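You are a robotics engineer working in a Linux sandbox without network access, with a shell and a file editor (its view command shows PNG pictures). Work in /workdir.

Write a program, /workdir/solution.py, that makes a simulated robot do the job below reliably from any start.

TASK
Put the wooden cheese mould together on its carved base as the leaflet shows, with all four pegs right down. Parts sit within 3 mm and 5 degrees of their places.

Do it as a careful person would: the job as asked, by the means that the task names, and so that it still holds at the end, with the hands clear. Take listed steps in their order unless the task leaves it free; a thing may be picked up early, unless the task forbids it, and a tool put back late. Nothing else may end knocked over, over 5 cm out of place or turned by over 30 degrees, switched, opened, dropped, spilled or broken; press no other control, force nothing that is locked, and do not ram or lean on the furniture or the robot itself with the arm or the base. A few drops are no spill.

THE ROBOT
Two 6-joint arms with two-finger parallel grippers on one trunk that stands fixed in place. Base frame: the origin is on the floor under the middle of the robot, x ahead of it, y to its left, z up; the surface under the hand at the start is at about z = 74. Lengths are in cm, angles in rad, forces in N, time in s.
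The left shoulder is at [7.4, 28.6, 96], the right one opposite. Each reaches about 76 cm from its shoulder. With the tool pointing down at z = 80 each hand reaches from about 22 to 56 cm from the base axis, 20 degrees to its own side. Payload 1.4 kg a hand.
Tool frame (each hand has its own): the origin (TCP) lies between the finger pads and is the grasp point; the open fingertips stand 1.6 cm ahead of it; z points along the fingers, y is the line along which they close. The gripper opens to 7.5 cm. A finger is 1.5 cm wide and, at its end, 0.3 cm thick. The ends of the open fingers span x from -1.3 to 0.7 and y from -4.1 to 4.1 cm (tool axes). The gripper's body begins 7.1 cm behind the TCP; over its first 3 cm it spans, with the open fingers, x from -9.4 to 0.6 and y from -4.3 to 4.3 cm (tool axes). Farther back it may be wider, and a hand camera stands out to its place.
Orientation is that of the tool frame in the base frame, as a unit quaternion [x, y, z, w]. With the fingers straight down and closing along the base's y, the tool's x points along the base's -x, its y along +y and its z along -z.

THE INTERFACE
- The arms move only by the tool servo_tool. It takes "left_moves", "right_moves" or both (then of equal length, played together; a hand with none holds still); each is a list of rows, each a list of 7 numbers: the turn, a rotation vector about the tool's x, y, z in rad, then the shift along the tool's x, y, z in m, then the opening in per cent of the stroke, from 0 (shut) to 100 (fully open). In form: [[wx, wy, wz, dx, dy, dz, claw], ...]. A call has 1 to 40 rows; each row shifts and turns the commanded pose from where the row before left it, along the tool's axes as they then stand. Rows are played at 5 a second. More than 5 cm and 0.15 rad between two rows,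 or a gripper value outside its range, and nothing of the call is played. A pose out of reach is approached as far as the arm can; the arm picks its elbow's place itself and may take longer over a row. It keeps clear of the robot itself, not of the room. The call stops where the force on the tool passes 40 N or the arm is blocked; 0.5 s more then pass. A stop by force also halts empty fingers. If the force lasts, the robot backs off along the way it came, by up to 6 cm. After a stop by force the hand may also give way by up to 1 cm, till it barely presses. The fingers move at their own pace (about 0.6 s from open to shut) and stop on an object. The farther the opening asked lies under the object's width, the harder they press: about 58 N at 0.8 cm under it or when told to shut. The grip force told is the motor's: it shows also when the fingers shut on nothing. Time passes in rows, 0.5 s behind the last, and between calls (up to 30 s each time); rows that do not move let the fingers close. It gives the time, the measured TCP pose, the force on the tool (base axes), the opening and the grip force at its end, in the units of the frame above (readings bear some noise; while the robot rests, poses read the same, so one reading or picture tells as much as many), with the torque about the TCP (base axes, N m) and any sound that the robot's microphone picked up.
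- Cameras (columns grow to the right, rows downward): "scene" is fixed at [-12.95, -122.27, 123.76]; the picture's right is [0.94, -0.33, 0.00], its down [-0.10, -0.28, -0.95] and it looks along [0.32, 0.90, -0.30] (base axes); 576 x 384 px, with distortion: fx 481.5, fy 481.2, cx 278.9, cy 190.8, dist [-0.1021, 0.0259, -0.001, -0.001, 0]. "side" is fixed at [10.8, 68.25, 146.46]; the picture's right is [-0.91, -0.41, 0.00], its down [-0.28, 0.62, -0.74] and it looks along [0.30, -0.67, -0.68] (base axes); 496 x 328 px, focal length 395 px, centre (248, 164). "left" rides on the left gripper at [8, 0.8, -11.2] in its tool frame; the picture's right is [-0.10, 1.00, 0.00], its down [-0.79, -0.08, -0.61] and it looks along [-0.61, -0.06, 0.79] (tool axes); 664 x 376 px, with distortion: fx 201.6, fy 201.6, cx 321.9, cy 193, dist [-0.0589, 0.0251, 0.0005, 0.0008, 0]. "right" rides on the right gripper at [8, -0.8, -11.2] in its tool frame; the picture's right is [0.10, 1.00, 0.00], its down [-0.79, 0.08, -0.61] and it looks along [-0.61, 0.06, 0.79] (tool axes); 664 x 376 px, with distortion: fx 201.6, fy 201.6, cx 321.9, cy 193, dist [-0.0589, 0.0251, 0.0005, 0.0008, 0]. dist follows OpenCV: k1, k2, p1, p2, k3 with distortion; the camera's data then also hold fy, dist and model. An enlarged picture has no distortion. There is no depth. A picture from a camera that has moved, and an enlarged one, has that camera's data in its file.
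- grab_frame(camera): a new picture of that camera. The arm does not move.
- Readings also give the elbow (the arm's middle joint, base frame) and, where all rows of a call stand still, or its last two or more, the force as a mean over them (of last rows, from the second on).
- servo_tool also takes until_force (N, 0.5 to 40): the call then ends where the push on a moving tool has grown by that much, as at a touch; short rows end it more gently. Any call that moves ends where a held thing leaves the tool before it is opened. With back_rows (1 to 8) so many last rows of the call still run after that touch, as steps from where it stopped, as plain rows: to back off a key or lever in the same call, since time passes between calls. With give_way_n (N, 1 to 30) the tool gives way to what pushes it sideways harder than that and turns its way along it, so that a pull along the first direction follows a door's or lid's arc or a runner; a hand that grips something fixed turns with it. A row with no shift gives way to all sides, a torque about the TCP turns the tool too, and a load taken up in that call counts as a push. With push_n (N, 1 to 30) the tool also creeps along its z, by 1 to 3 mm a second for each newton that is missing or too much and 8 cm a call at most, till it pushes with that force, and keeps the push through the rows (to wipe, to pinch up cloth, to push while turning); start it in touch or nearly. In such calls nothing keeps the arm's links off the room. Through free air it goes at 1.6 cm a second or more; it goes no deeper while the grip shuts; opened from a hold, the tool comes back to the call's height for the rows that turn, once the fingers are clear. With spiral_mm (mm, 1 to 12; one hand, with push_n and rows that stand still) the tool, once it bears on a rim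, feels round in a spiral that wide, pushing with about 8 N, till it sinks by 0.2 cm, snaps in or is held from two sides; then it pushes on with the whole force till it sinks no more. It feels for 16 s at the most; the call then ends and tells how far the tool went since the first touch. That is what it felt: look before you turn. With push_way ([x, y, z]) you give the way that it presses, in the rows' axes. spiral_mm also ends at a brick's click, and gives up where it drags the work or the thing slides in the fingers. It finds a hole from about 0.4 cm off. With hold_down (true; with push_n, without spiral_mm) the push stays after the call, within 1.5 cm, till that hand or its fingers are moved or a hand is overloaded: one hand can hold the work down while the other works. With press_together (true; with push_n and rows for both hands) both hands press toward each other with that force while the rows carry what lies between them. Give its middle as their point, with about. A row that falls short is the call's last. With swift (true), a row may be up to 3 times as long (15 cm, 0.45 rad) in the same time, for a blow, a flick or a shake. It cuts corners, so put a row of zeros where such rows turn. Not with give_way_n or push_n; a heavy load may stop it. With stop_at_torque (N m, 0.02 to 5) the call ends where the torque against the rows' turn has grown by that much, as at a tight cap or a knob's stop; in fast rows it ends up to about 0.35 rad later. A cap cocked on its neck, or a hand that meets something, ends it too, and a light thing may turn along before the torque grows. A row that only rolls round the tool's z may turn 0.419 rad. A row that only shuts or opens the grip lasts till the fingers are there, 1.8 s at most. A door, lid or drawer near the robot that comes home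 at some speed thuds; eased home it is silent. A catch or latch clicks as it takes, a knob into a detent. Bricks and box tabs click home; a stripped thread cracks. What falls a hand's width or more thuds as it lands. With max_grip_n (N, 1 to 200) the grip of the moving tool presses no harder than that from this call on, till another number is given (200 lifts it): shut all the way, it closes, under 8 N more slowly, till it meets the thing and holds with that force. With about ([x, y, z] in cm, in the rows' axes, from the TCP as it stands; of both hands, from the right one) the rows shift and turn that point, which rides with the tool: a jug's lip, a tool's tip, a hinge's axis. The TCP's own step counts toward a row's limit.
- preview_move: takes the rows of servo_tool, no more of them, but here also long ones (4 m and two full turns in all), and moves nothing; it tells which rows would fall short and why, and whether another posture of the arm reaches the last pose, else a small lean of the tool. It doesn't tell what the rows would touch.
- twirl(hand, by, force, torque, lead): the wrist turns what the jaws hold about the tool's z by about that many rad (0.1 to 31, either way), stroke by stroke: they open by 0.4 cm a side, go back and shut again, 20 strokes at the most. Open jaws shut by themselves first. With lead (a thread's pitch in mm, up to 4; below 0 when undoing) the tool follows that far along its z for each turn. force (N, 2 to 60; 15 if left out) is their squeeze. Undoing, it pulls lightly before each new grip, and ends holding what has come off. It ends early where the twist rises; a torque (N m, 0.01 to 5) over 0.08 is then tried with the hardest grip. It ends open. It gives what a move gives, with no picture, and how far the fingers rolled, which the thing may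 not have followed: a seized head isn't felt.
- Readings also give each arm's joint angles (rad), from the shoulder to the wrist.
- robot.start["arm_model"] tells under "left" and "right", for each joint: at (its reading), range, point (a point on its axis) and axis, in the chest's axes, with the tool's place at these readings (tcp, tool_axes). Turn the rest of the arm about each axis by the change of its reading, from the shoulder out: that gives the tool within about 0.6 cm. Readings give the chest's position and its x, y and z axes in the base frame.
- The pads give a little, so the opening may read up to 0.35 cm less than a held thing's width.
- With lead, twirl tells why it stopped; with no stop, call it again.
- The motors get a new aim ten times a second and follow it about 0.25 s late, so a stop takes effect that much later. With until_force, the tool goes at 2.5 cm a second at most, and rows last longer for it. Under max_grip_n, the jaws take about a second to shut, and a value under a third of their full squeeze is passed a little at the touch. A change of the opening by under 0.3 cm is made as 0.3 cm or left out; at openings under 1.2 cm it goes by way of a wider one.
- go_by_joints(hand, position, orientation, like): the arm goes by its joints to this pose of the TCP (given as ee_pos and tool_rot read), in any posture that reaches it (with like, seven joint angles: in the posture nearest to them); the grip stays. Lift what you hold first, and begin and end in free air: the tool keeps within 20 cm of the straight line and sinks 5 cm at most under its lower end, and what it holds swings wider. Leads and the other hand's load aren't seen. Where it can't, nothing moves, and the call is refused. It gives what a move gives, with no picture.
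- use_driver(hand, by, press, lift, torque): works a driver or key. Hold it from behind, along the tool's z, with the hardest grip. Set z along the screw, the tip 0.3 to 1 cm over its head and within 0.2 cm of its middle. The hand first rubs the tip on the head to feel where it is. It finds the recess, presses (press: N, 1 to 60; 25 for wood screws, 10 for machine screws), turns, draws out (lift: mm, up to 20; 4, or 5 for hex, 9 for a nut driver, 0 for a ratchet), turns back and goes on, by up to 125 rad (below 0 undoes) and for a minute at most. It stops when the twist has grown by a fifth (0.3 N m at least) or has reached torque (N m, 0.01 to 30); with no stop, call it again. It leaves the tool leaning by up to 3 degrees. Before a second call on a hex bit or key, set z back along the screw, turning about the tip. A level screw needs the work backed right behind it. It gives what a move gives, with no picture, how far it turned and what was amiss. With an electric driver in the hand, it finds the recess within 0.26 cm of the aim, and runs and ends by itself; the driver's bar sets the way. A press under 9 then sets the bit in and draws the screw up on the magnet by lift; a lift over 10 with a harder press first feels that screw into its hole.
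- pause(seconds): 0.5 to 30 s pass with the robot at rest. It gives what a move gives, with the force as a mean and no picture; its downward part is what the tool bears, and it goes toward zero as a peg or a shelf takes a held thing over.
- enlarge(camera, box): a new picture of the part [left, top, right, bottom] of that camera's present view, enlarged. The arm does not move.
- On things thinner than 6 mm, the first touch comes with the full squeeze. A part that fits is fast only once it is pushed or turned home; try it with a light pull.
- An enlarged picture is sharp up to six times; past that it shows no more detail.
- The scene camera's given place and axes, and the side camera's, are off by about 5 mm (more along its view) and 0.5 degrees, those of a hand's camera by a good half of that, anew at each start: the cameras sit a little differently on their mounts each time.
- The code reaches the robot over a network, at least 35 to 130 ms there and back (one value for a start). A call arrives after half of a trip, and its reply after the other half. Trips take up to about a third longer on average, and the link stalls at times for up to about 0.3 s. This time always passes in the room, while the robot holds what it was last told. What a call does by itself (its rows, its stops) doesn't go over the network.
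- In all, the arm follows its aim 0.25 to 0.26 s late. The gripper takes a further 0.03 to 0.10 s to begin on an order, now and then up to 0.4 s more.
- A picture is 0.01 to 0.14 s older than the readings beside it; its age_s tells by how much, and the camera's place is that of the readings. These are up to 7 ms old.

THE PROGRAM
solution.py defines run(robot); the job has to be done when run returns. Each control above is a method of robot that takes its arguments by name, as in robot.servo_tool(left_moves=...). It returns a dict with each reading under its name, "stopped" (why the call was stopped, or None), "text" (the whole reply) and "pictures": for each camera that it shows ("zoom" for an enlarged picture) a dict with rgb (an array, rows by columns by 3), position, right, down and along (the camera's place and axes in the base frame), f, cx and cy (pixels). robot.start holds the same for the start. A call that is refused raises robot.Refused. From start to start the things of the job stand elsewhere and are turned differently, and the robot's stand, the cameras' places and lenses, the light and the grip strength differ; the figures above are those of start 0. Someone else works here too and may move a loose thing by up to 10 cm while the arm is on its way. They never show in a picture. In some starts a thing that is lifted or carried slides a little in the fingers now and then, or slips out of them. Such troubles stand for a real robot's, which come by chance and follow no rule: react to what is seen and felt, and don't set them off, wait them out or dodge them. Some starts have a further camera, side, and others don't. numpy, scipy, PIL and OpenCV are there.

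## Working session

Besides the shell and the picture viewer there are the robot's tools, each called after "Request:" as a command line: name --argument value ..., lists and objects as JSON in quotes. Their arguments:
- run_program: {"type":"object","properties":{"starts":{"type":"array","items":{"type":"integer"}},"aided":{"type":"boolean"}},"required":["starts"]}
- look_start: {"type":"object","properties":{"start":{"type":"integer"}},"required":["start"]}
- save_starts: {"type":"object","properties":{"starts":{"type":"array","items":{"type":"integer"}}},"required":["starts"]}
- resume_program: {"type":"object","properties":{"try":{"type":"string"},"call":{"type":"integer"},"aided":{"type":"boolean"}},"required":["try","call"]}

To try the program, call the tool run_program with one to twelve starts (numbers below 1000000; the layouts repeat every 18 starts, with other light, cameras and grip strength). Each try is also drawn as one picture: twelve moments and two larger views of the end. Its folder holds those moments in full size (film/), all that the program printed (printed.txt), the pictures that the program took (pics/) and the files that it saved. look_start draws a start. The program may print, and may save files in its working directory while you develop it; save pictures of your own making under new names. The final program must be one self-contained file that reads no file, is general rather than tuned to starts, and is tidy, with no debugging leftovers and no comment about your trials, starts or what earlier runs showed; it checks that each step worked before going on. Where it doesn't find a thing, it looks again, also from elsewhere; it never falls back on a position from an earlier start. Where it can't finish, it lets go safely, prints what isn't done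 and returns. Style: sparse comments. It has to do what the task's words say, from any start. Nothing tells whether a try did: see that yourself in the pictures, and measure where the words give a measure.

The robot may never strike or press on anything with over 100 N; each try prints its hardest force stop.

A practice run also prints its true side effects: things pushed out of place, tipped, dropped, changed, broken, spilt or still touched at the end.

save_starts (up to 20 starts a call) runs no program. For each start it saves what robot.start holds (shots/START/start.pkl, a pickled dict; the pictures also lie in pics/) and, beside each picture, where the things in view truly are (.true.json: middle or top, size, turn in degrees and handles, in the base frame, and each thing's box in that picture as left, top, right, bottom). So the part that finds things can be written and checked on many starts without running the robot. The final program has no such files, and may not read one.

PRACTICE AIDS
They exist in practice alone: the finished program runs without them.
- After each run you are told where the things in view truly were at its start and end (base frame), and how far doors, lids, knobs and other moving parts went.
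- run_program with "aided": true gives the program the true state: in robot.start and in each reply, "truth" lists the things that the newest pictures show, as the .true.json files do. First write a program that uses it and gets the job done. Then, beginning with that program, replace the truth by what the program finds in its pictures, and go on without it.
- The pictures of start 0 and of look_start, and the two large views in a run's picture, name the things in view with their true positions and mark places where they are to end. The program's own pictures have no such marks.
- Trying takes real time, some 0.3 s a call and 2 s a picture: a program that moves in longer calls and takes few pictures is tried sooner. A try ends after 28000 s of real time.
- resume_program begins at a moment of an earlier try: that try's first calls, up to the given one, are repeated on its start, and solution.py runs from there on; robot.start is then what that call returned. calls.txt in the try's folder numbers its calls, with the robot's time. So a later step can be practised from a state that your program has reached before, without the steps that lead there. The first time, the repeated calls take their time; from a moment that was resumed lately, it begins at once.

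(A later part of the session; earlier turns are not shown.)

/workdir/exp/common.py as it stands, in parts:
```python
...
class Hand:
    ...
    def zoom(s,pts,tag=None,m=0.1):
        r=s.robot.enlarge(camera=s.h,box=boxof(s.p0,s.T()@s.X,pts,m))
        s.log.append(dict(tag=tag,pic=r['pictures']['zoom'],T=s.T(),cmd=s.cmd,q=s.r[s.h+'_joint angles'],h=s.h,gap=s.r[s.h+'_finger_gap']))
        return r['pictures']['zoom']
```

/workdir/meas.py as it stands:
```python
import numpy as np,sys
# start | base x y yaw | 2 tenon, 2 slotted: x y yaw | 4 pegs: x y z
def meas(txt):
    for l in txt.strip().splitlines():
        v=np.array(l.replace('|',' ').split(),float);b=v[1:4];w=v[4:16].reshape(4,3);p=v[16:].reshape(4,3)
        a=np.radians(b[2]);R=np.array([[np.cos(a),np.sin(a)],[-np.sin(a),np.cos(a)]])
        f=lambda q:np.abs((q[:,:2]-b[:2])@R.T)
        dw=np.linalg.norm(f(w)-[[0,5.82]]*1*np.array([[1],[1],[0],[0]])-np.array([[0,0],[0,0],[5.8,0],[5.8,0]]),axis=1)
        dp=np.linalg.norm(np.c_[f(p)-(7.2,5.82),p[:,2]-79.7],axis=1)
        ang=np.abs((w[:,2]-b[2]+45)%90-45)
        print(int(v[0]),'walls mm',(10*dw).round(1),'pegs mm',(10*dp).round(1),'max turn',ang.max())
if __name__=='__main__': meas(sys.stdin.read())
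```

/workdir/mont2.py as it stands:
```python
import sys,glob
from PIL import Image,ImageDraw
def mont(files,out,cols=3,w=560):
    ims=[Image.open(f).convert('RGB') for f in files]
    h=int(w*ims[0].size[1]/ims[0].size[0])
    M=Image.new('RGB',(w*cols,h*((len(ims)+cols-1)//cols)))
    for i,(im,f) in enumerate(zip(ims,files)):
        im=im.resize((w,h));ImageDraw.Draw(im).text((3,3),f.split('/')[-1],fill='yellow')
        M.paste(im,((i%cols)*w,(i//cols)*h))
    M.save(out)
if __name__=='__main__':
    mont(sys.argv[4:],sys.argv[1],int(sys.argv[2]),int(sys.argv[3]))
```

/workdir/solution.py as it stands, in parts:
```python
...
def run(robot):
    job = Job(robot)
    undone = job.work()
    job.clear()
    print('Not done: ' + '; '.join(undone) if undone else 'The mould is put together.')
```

```bash
cd /workdir && python3 meas.py <<'EOF'
97|46.8 3.5 -170|45.7 9.3 -170 47.7 -2.2 10 52.5 4.5 10 40.9 2.6 10|40.6 -3.4 79.8 38.7 8.0 79.8 52.8 10.5 79.7 54.7 -1.0 79.8
98|37.5 7.1 -174|36.8 12.9 -173 38.1 1.3 6 43.3 7.8 -174 31.7 6.4 -173|45.3 2.2 79.8 43.9 13.7 79.8 31.0 0.5 79.8 29.7 12.1 79.8
99|49.4 0.5 63|44.3 3.1 64 54.7 -2.1 63 52.1 5.8 64 46.9 -4.7 63|57.9 4.3 79.8 47.4 9.5 79.8 51.5 -8.5 79.8 41.1 -3.3 79.8
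100|48.5 -2.4 -100|42.8 -1.4 80 54.2 -3.3 80 49.5 3.4 81 47.5 -8.2 -99|55.4 3.7 79.8 44.0 5.6 79.7 41.6 -8.5 79.8 53.0 -10.4 79.8
101|38.9 9.4 169|40.0 15.1 169 37.7 3.7 -11 44.6 8.3 -11 33.2 10.5 169|44.8 2.4 79.8 47.0 13.8 79.8 32.9 16.5 79.7 30.7 5.1 79.8
102|49.7 0.1 -86|55.5 0.5 -86 43.9 -0.4 -86 49.2 5.9 95 50.1 -5.7 95|56.0 -6.6 79.8 44.5 -7.5 79.8 55.0 7.7 79.8 43.4 6.7 79.8
104|44.1 -2.2 32|41.1 2.7 -148 47.3 -7.1 -148 49.2 0.9 33 39.2 -5.3 -148|53.3 -3.3 79.8 47.1 6.5 79.8 35.0 -1.1 79.8 41.2 -10.9 79.8
105|47.5 10.9 -53|42.9 7.4 127 52.1 14.4 127 44.0 15.5 -53 51.0 6.2 127|47.2 1.7 79.8 47.8 20.1 79.7 56.5 8.7 79.8 38.6 13.0 79.8
106|42.3 6.1 -51|46.8 9.8 129 37.8 2.4 -51 38.6 10.7 129 46.0 1.6 130|51.3 4.2 79.8 42.3 15.3 79.8 42.2 -3.1 79.8 33.3 8.0 79.8
107|48.0 -5.4 -80|42.2 -6.4 100 53.7 -4.3 100 46.9 0.4 -79 49.0 -11.1 -80|43.5 -13.4 79.8 54.9 -11.4 79.7 41.0 0.6 79.8 52.5 2.7 79.8
237|44.1 -3.0 127|48.7 0.5 -53 39.4 -6.5 127 40.6 1.7 127 47.6 -7.7 127|43.7 -12.2 79.7 44.5 6.2 79.8 35.1 -0.8 79.8 53.1 -5.3 79.8
247|41.5 -1.0 -78|47.2 0.3 102 35.8 -2.2 -78 40.2 4.7 102 42.7 -6.7 102|48.7 -6.8 79.8 37.3 -9.1 79.8 45.7 7.3 79.8 34.3 4.8 79.8
EOF
cd runs/074_start98; awk '{printf "%s%s ", $1,substr($4,1,1)}' calls.txt | tr ' ' '\n' | awk 'NR>=215' | tr '\n' ' ' | cut -c1-1300; echo; awk '$4=="grab_frame"{printf "%s@%s ",$1,$2}' calls.txt; echo; ls pics/*.png | sed 's/.*\///;s/.png//' | tr '\n' ' ' | cut -c400-
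```

```text
97 walls mm [1.1 1.2 0.1 2.2] pegs mm [1.8 1.  0.8 2.3] max turn 0.0
98 walls mm [0.9 0.1 1.  1. ] pegs mm [1.7 1.9 1.3 1.1] max turn 1.0
99 walls mm [1.  1.2 1.5 1.4] pegs mm [1.1 1.4 2.2 1.9] max turn 1.0
100 walls mm [0.3 1.2 0.9 0.9] pegs mm [1.3 1.  1.3 1.4] max turn 1.0
101 walls mm [0.2 0.9 0.1 0.1] pegs mm [1.4 1.4 0.4 1.1] max turn 0.0
102 walls mm [0.1 0.9 1.  0.1] pegs mm [1.3 1.4 1.  2. ] max turn 1.0
104 walls mm [0.9 1.2 1.8 0.3] pegs mm [1.  1.1 1.4 1.7] max turn 1.0
105 walls mm [0.5 0.5 0.3 0.7] pegs mm [1.1 0.5 1.1 2. ] max turn 0.0
106 walls mm [0.4 0.4 1.1 0.5] pegs mm [1.2 1.2 1.6 1.2] max turn 1.0
107 walls mm [0.7 0.9 1.3 0.1] pegs mm [1.4 1.1 1.3 1. ] max turn 1.0
237 walls mm [0.5 0.5 0.7 0.7] pegs mm [1.  1.4 1.1 1.1] max turn 0.0
247 walls mm [0.9 0.1 1.  0.3] pegs mm [1.1 1.8 1.1 1.1] max turn 0.0
215s 216s 217g 218e 219s 220e 221s 222s 223s 224s 225e 226s 227s 228g 229e 230s 231e 232s 233s 234s 235s 236e 237s 238s 239s 240s 241s 242e 243s 244s 245e 246s 247s 248s 249s 250e 251s 252s 253s 254s 255e 256s 257s 258s 259s 260g 261e 262s 263g 264e 265s 266e 267s 268s 269s 270s 271e 272s 273s 274g 275e 276s 277e 278s 279s 280s 281s 282e 283s 284s 285s 286e 287s 288s 289s 290s 291e 292s 293s 294s 295s 296e 297s 298s 299s 300s 301s 302e 303s 304s 305s 306s 307g 308e 309s 310g 311e 312s 313e 314s 315s 316s 317s 318e 319s 320s 321s 322s 323s 324s 325s 326g 327g 328e 329e 330e 331e 332s 333g 334s 335g 336g 337e 338e 339s 340g 341s 342g 343g 344e 345e 346s 347g 348e 349s 350s 351g 352e 353s 354e 355s 356s 357s 358s 359e 360s 361s 362g 363e 364s 365e 366s 367s 368s 369s 370e 371s 372s 373s 374e 375s 376s 377e 378s 379s 380s 381s 382e 383s 384s 385s 386s 387s 388e 389s 390s 391s 392s 393g 394e 395s 396s 397g 398s 399g 400e 401s 402e 403s 404s 405s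 406s 407s 408e 409s 410s 411g 412e 413s 414e 415s 416s 417s 418s 419e 420s 421s 422s 423e 424s 425s 426s 427e 428s 429e 430s 431s 432s 433s 434e 435s 436s 437s 438s 439e 440s 441s 442s 443s 444g 445s 446g 447e 448s 449g 

6@9.1 15@23.5 21@33.7 30@48.6 327@532.8 336@546.9 343@558.1 
 182_zoom 184_zoom 186_zoom 188_zoom 192_zoom 195_zoom 198_zoom 201_zoom 207_zoom 214_zoom 216_zoom 226_zoom 228_zoom 234_zoom 237_zoom 240_zoom 243_zoom 251_zoom 256_zoom 258_zoom 263_zoom 268_zoom 270_zoom 275_zoom 282_zoom 285_zoom 290_zoom 295_zoom 302_zoom 305_zoom 307_zoom 312_zoom 317_zoom 319_zoom 324_zoom 328_zoom 333_zoom 339_zoom 345_zoom 351_zoom 355_zoom 357_zoom 362_zoom 371_left 372_zoom 373_zoom 375_zoom 376_zoom 381_right 382_zoom 383_zoom 388_left 389_zoom 390_zoom 394_zoom 398_zoom 400_zoom 405_zoom 409_zoom 412_zoom 417_zoom 421_zoom 424_zoom 429_zoom 435_zoom 442_zoom 448_zoom 450_zoom 457_zoom 461_zoom 463_zoom 468_zoom 472_zoom 476_zoom 478_zoom 484_zoom 489_zoom 497_zoom 
```

```bash
cd /workdir/runs/074_start98/pics && python3 ../../../mont2.py /tmp/m.png 3 420 355_zoom.png 357_zoom.png 362_zoom.png 375_zoom.png 400_zoom.png 405_zoom.png
```

```text
(no output)
```

View /tmp/m.png

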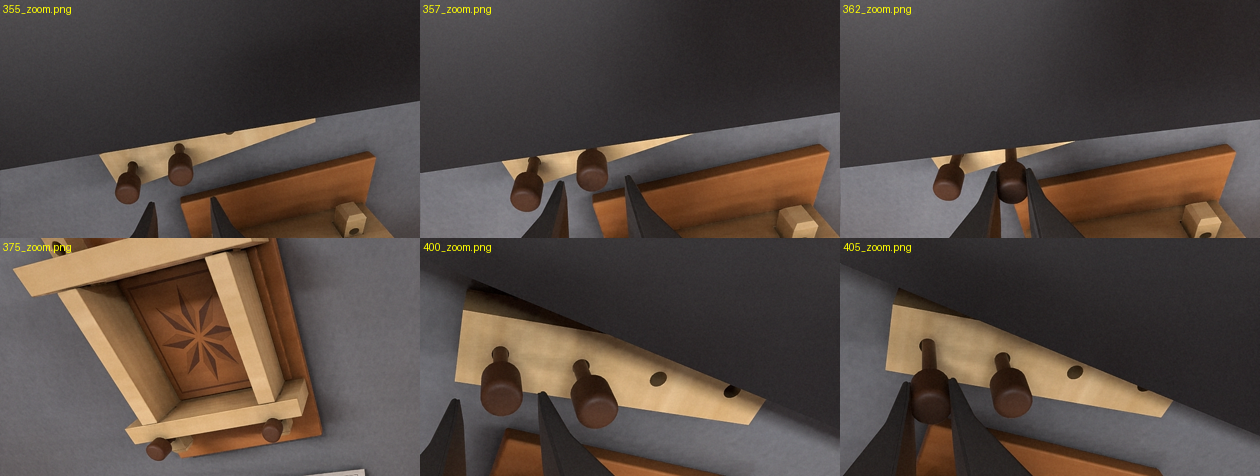

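Request:
run_program --starts '[116,134,108,109,110,112,113,114]'

```text
start 116: the program ran to its end; ended at 1041 s after 608 calls; force stops 0; side effects: none; picture: runs/075_start116/film.png
truly, at the start (base frame, cm): carved mould base middle [37.5, 7.3, 75.0], turned -174.0 degrees; tenon wall middle [29.8, 34.5, 77.0], turned 104.0 degrees; slotted wall middle [23.0, 28.7, 77.0], turned -177.0 degrees; tenon wall middle [35.1, -12.0, 77.0], turned -2.0 degrees; slotted wall middle [27.0, -24.9, 77.0], turned 43.0 degrees; mould peg middle [18.8, 5.6, 78.0], turned -78.0 degrees; mould peg middle [19.6, 1.7, 78.0], turned -78.0 degrees; mould peg middle [20.5, -2.2, 78.0], turned -78.0 degrees; mould peg middle [21.4, -6.2, 78.0], turned -78.0 degrees; peg block middle [20.1, -0.3, 75.6], turned -78.0 degrees; leaflet middle [64.1, 1.9, 87.3], turned -86.0 degrees
truly, at the end (base frame, cm): carved mould base middle [37.5, 6.6, 75.0], turned -174.0 degrees; tenon wall middle [37.0, 12.4, 78.4], turned -174.0 degrees; slotted wall middle [43.4, 7.3, 78.4], turned -175.0 degrees; tenon wall middle [38.1, 0.8, 78.4], turned 6.0 degrees; slotted wall middle [31.7, 6.0, 78.4], turned -174.0 degrees; mould peg middle [45.3, 1.7, 79.7], turned 142.0 degrees; mould peg middle [44.1, 13.2, 79.8], turned 157.0 degrees; mould peg middle [31.0, 0.0, 79.8], turned -68.0 degrees; mould peg middle [29.8, 11.6, 79.7], turned -99.0 degrees
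Starting over from what is there: a tenon wall slipped out of the right hand
Starting over from what is there: a tenon wall slipped out of the left hand
Starting over from what is there: a peg jams in the block
The mould is put together.

start 134: the program ran to its end; ended at 933 s after 594 calls; force stops 0; side effects: none; picture: runs/075_start134/film.png
truly, at the start (base frame, cm): carved mould base middle [37.5, 7.3, 75.0], turned -174.0 degrees; tenon wall middle [29.8, 34.5, 77.0], turned 104.0 degrees; slotted wall middle [23.0, 28.7, 77.0], turned -177.0 degrees; tenon wall middle [35.1, -12.0, 77.0], turned -2.0 degrees; slotted wall middle [27.0, -24.9, 77.0], turned 43.0 degrees; mould peg middle [18.8, 5.6, 78.0], turned -78.0 degrees; mould peg middle [19.6, 1.7, 78.0], turned -78.0 degrees; mould peg middle [20.5, -2.2, 78.0], turned -78.0 degrees; mould peg middle [21.4, -6.2, 78.0], turned -78.0 degrees; peg block middle [20.1, -0.3, 75.6], turned -78.0 degrees; leaflet middle [64.1, 1.9, 87.3], turned -86.0 degrees
truly, at the end (base frame, cm): carved mould base middle [37.5, 7.2, 75.0], turned -174.0 degrees; tenon wall middle [36.8, 13.0, 78.4], turned -174.0 degrees; slotted wall middle [43.2, 7.8, 78.4], turned -174.0 degrees; tenon wall middle [38.0, 1.4, 78.4], turned 6.0 degrees; slotted wall middle [31.6, 6.6, 78.4], turned -175.0 degrees; mould peg middle [45.2, 2.2, 79.8], turned 141.0 degrees; mould peg middle [43.9, 13.7, 79.8], turned 142.0 degrees; mould peg middle [29.7, 12.2, 79.7], turned -69.0 degrees; mould peg middle [30.9, 0.7, 79.8], turned -69.0 degrees
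Starting over from what is there: a peg jams in the block
The mould is put together.

start 108: the program ran to its end; ended at 773 s after 436 calls; force stops 0; side effects: none; picture: runs/075_start108/film.png
truly, at the start (base frame, cm): carved mould base middle [41.7, -7.4, 75.0], turned 173.0 degrees; tenon wall middle [23.1, 23.0, 77.0], turned -56.0 degrees; slotted wall middle [44.5, 29.7, 77.0], turned 178.0 degrees; tenon wall middle [30.8, -44.8, 77.0], turned -21.0 degrees; slotted wall middle [33.1, -26.1, 77.0], turned -121.0 degrees; mould peg middle [21.9, -0.7, 78.0], turned -89.0 degrees; mould peg middle [22.0, -4.7, 78.0], turned -89.0 degrees; mould peg middle [22.1, -8.7, 78.0], turned -89.0 degrees; mould peg middle [22.1, -12.7, 78.0], turned -89.0 degrees; peg block middle [22.0, -6.7, 75.6], turned -89.0 degrees; leaflet middle [67.3, -5.7, 87.3], turned -92.0 degrees
truly, at the end (base frame, cm): carved mould base middle [41.6, -7.9, 75.0], turned 174.0 degrees; tenon wall middle [42.2, -2.1, 78.4], turned 174.0 degrees; slotted wall middle [35.8, -7.3, 78.4], turned -6.0 degrees; tenon wall middle [40.9, -13.7, 78.4], turned -6.0 degrees; slotted wall middle [47.3, -8.5, 78.4], turned -6.0 degrees; mould peg middle [48.0, -14.4, 79.8], turned 9.0 degrees; mould peg middle [35.1, -1.4, 79.8], turned -81.0 degrees; mould peg middle [33.8, -12.9, 79.8], turned -81.0 degrees; mould peg middle [49.3, -2.9, 79.7], turned -111.0 degrees; peg block middle [22.1, -6.8, 75.6], turned -89.0 degrees
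The mould is put together.

start 109: the program ran to its end; ended at 755 s after 477 calls; force stops 0; side effects: none; picture: runs/075_start109/film.png
truly, at the start (base frame, cm): carved mould base middle [55.3, 11.1, 75.0], turned -59.0 degrees; tenon wall middle [35.4, 30.2, 77.0], turned -74.0 degrees; slotted wall middle [54.9, 43.2, 77.0], turned -102.0 degrees; tenon wall middle [37.2, -33.4, 77.0], turned 85.0 degrees; slotted wall middle [42.6, -11.5, 77.0], turned 75.0 degrees; mould peg middle [33.3, 11.3, 78.0], turned -69.0 degrees; mould peg middle [34.7, 7.6, 78.0], turned -69.0 degrees; mould peg middle [36.2, 3.9, 78.0], turned -69.0 degrees; mould peg middle [37.6, 0.2, 78.0], turned -69.0 degrees; peg block middle [35.5, 5.8, 75.6], turned -69.0 degrees
truly, at the end (base frame, cm): carved mould base middle [46.0, 11.4, 75.0], turned -72.0 degrees; tenon wall middle [51.5, 13.3, 78.4], turned -72.0 degrees; slotted wall middle [44.1, 16.9, 78.4], turned -72.0 degrees; tenon wall middle [40.4, 9.6, 78.4], turned -72.0 degrees; slotted wall middle [47.8, 5.8, 78.4], turned 108.0 degrees; mould peg middle [42.7, 2.8, 79.8], turned 47.0 degrees; mould peg middle [53.7, 6.5, 79.8], turned 18.0 degrees; mould peg middle [49.2, 20.1, 79.8], turned -72.0 degrees; mould peg middle [38.2, 16.4, 79.8], turned -72.0 degrees
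The mould is put together.

start 110: the program ran to its end; ended at 700 s after 449 calls; force stops 0; side effects: none; picture: runs/075_start110/film.png
truly, at the start (base frame, cm): carved mould base middle [57.3, 6.7, 75.0], turned 6.0 degrees; tenon wall middle [47.2, 29.8, 77.0], turned 80.0 degrees; slotted wall middle [61.6, 24.1, 77.0], turned 67.0 degrees; tenon wall middle [37.6, -24.1, 77.0], turned 103.0 degrees; slotted wall middle [51.0, -22.3, 77.0], turned 100.0 degrees; mould peg middle [36.5, 19.1, 78.0], turned -88.0 degrees; mould peg middle [36.7, 15.1, 78.0], turned -88.0 degrees; mould peg middle [36.8, 11.1, 78.0], turned -88.0 degrees; mould peg middle [36.9, 7.1, 78.0], turned -88.0 degrees; peg block middle [36.7, 13.1, 75.6], turned -88.0 degrees
truly, at the end (base frame, cm): carved mould base middle [49.9, 3.0, 75.0], turned 67.0 degrees; tenon wall middle [44.6, 5.3, 78.4], turned 67.0 degrees; slotted wall middle [52.2, 8.4, 78.4], turned 67.0 degrees; tenon wall middle [55.3, 0.7, 78.4], turned -113.0 degrees; slotted wall middle [47.6, -2.4, 78.4], turned 67.0 degrees; mould peg middle [58.1, 7.3, 79.8], turned -24.0 degrees; mould peg middle [47.4, 11.9, 79.7], turned -114.0 degrees; mould peg middle [41.8, -1.3, 79.7], turned 68.0 degrees; mould peg middle [52.4, -5.9, 79.8], turned -38.0 degrees; peg block middle [36.6, 13.4, 75.6], turned -90.0 degrees
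The mould is put together.

start 112: the program ran to its end; ended at 779 s after 512 calls; force stops 0; side effects: none; picture: runs/075_start112/film.png
truly, at the start (base frame, cm): carved mould base middle [58.2, 0.9, 75.0], turned -105.0 degrees; tenon wall middle [43.9, 23.8, 77.0], turned 172.0 degrees; slotted wall middle [61.8, 24.4, 77.0], turned 132.0 degrees; tenon wall middle [44.6, -36.7, 77.0], turned 102.0 degrees; slotted wall middle [51.7, -27.2, 77.0], turned -167.0 degrees; mould peg middle [41.4, 0.4, 78.0], turned -110.0 degrees; mould peg middle [40.0, -3.4, 78.0], turned -110.0 degrees; mould peg middle [38.7, -7.2, 78.0], turned -110.0 degrees; mould peg middle [37.4, -10.9, 78.0], turned -110.0 degrees; peg block middle [39.4, -5.3, 75.6], turned -110.0 degrees
truly, at the end (base frame, cm): carved mould base middle [52.0, -4.9, 75.0], turned -104.0 degrees; tenon wall middle [57.6, -6.3, 78.4], turned -104.0 degrees; slotted wall middle [53.4, 0.8, 78.4], turned 76.0 degrees; tenon wall middle [46.4, -3.5, 78.4], turned -104.0 degrees; slotted wall middle [50.6, -10.6, 78.4], turned -104.0 degrees; mould peg middle [55.9, -13.3, 79.8], turned -164.0 degrees; mould peg middle [44.6, -10.5, 79.8], turned -103.0 degrees; mould peg middle [48.1, 3.4, 79.8], turned -59.0 degrees; mould peg middle [59.4, 0.7, 79.8], turned -149.0 degrees
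The mould is put together.

start 113: the program ran to its end; ended at 662 s after 445 calls; force stops 0; side effects: none; picture: runs/075_start113/film.png
truly, at the start (base frame, cm): carved mould base middle [51.1, -12.7, 75.0], turned 90.0 degrees; tenon wall middle [30.9, 13.5, 77.0], turned 45.0 degrees; slotted wall middle [45.2, 16.9, 77.0], turned -149.0 degrees; tenon wall middle [50.0, -28.6, 77.0], turned 1.0 degrees; slotted wall middle [49.0, -36.4, 77.0], turned 64.0 degrees; mould peg middle [26.2, -10.3, 78.0], turned -74.0 degrees; mould peg middle [27.2, -14.1, 78.0], turned -74.0 degrees; mould peg middle [28.3, -18.0, 78.0], turned -74.0 degrees; mould peg middle [29.4, -21.8, 78.0], turned -74.0 degrees; peg block middle [27.8, -16.0, 75.6], turned -74.0 degrees
truly, at the end (base frame, cm): carved mould base middle [50.9, -12.7, 75.0], turned 90.0 degrees; tenon wall middle [45.1, -12.8, 78.4], turned 90.0 degrees; slotted wall middle [50.8, -6.9, 78.4], turned -89.0 degrees; tenon wall middle [56.7, -12.7, 78.4], turned 90.0 degrees; slotted wall middle [50.9, -18.6, 78.4], turned 90.0 degrees; mould peg middle [45.1, -19.9, 79.8], turned 74.0 degrees; mould peg middle [56.6, -19.9, 79.7], turned -134.0 degrees; mould peg middle [56.7, -5.5, 79.8], turned -166.0 degrees; mould peg middle [45.1, -5.6, 79.8], turned -75.0 degrees; peg block middle [28.1, -15.8, 75.6], turned -73.0 degrees
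The mould is put together.

start 114: the program ran to its end; ended at 683 s after 442 calls; force stops 0; side effects: none; picture: runs/075_start114/film.png
truly, at the start (base frame, cm): carved mould base middle [51.8, 0.1, 75.0], turned 165.0 degrees; tenon wall middle [47.5, 23.2, 77.0], turned -1.0 degrees; slotted wall middle [46.0, 33.8, 77.0], turned 90.0 degrees; tenon wall middle [43.9, -25.5, 77.0], turned -145.0 degrees; slotted wall middle [52.4, -41.0, 77.0], turned -135.0 degrees; mould peg middle [30.0, -5.7, 78.0], turned -84.0 degrees; mould peg middle [30.5, -9.7, 78.0], turned -84.0 degrees; mould peg middle [30.9, -13.7, 78.0], turned -84.0 degrees; mould peg middle [31.3, -17.6, 78.0], turned -84.0 degrees; peg block middle [30.7, -11.7, 75.6], turned -84.0 degrees
truly, at the end (base frame, cm): carved mould base middle [47.3, -2.4, 75.0], turned 141.0 degrees; tenon wall middle [51.0, 2.0, 78.4], turned -40.0 degrees; slotted wall middle [42.8, 1.2, 78.4], turned 140.0 degrees; tenon wall middle [43.6, -6.9, 78.4], turned -39.0 degrees; slotted wall middle [51.8, -6.2, 78.4], turned -40.0 degrees; mould peg middle [49.1, -11.5, 79.7], turned 96.0 degrees; mould peg middle [45.4, 6.6, 79.8], turned -40.0 degrees; mould peg middle [38.0, -2.4, 79.8], turned -55.0 degrees; mould peg middle [56.5, -2.5, 79.7], turned -99.0 degrees; peg block middle [31.0, -11.5, 75.6], turned -82.0 degrees
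The mould is put together.
```

```bash
cd /workdir && cmp solution.py pure_074.py && cmp solution.py runs/075_start114/solution.py && cmp solution.py runs/074_start97/solution.py && echo "same file"; grep -nE "truth|open\(|imwrite|pickle|sleep" solution.py | wc -l; python3 meas.py <<'EOF'
116|37.5 6.6 -174|37.0 12.4 -174 38.1 0.8 6 43.4 7.3 -175 31.7 6.0 -174|45.3 1.7 79.7 44.1 13.2 79.8 31.0 0.0 79.8 29.8 11.6 79.7
134|37.5 7.2 -174|36.8 13.0 -174 38.0 1.4 6 43.2 7.8 -174 31.6 6.6 -175|45.2 2.2 79.8 43.9 13.7 79.8 29.7 12.2 79.7 30.9 0.7 79.8
108|41.6 -7.9 174|42.2 -2.1 174 40.9 -13.7 -6 35.8 -7.3 -6 47.3 -8.5 -6|48.0 -14.4 79.8 35.1 -1.4 79.8 33.8 -12.9 79.8 49.3 -2.9 79.7
109|46.0 11.4 -72|51.5 13.3 -72 40.4 9.6 -72 44.1 16.9 -72 47.8 5.8 108|42.7 2.8 79.8 53.7 6.5 79.8 49.2 20.1 79.8 38.2 16.4 79.8
110|49.9 3.0 67|44.6 5.3 67 55.3 0.7 -113 52.2 8.4 67 47.6 -2.4 67|58.1 7.3 79.8 47.4 11.9 79.7 41.8 -1.3 79.7 52.4 -5.9 79.8
112|52.0 -4.9 -104|57.6 -6.3 -104 46.4 -3.5 -104 53.4 0.8 76 50.6 -10.6 -104|55.9 -13.3 79.8 44.6 -10.5 79.8 48.1 3.4 79.8 59.4 0.7 79.8
113|50.9 -12.7 90|45.1 -12.8 90 56.7 -12.7 90 50.8 -6.9 -89 50.9 -18.6 90|45.1 -19.9 79.8 56.6 -19.9 79.7 56.7 -5.5 79.8 45.1 -5.6 79.8
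114|47.3 -2.4 141|51.0 2.0 -40 43.6 -6.9 -39 42.8 1.2 140 51.8 -6.2 -40|49.1 -11.5 79.7 45.4 6.6 79.8 38.0 -2.4 79.8 56.5 -2.5 79.7
EOF
python3 - <<'EOF'
import glob,os,subprocess
out=[]
for r in ('075_start116','075_start134'):
    P=sorted(glob.glob(f'runs/{r}/pics/*.png'),key=lambda p:int(os.path.basename(p).split('_')[0]))
    full=[i for i,p in enumerate(P) if 'zoom' not in p]
    groups=[i for k,i in enumerate(full) if k==0 or i-full[k-1]>12]
    i=groups[-1];out+=P[i-2:i];print(r,[os.path.basename(p) for p in P[i-2:i+1]])
out+=sorted(glob.glob('runs/075_start116/pics/*zoom.png'),key=lambda p:int(os.path.basename(p).split('_')[0]))[-1:]
out+=sorted(glob.glob('runs/075_start114/pics/*zoom.png'),key=lambda p:int(os.path.basename(p).split('_')[0]))[-1:]
subprocess.run(['python3','mont2.py','/tmp/m.png','3','420',*out])
EOF
```

```text
same file
0
116 walls mm [1.1 0.1 1.6 0.3] pegs mm [1.4 1.3 1.3 0.8] max turn 1.0
134 walls mm [0.9 1.1 0.7 1.3] pegs mm [1.3 1.9 0.5 1.2] max turn 1.0
108 walls mm [0.1 0.9 0.3 0.7] pegs mm [1.9 1.2 1.1 0.8] max turn 0.0
109 walls mm [1.1 0.6 1.1 0.8] pegs mm [1.1 1.9 1.6 1.2] max turn 0.0
110 walls mm [0.6 0.5 0.7 0.7] pegs mm [1.2 0.4 0.9 1.1] max turn 0.0
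112 walls mm [0.5 0.5 0.7 0.7] pegs mm [1.  1.  1.4 1. ] max turn 0.0
113 walls mm [1.  0.2 1.  1. ] pegs mm [1.  1.2 1.  1.4] max turn 1.0
114 walls mm [1.3 0.4 0.5 1.5] pegs mm [1.4 1.2 1.1 1.1] max turn 1.0
075_start116 ['519_zoom.png', '530_zoom.png', '539_left.png']
075_start134 ['532_zoom.png', '538_zoom.png', '548_left.png']
```

View /tmp/m.png

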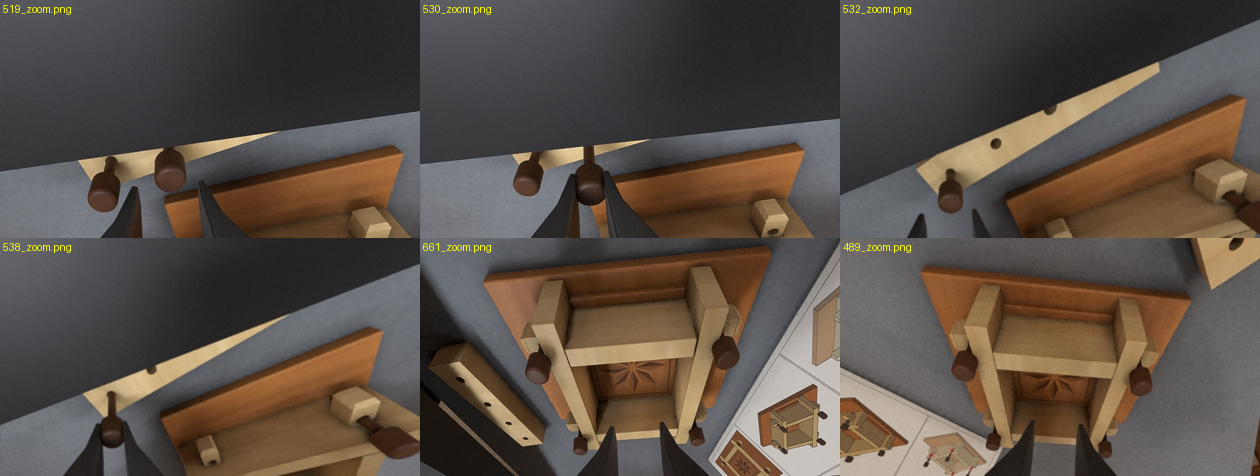

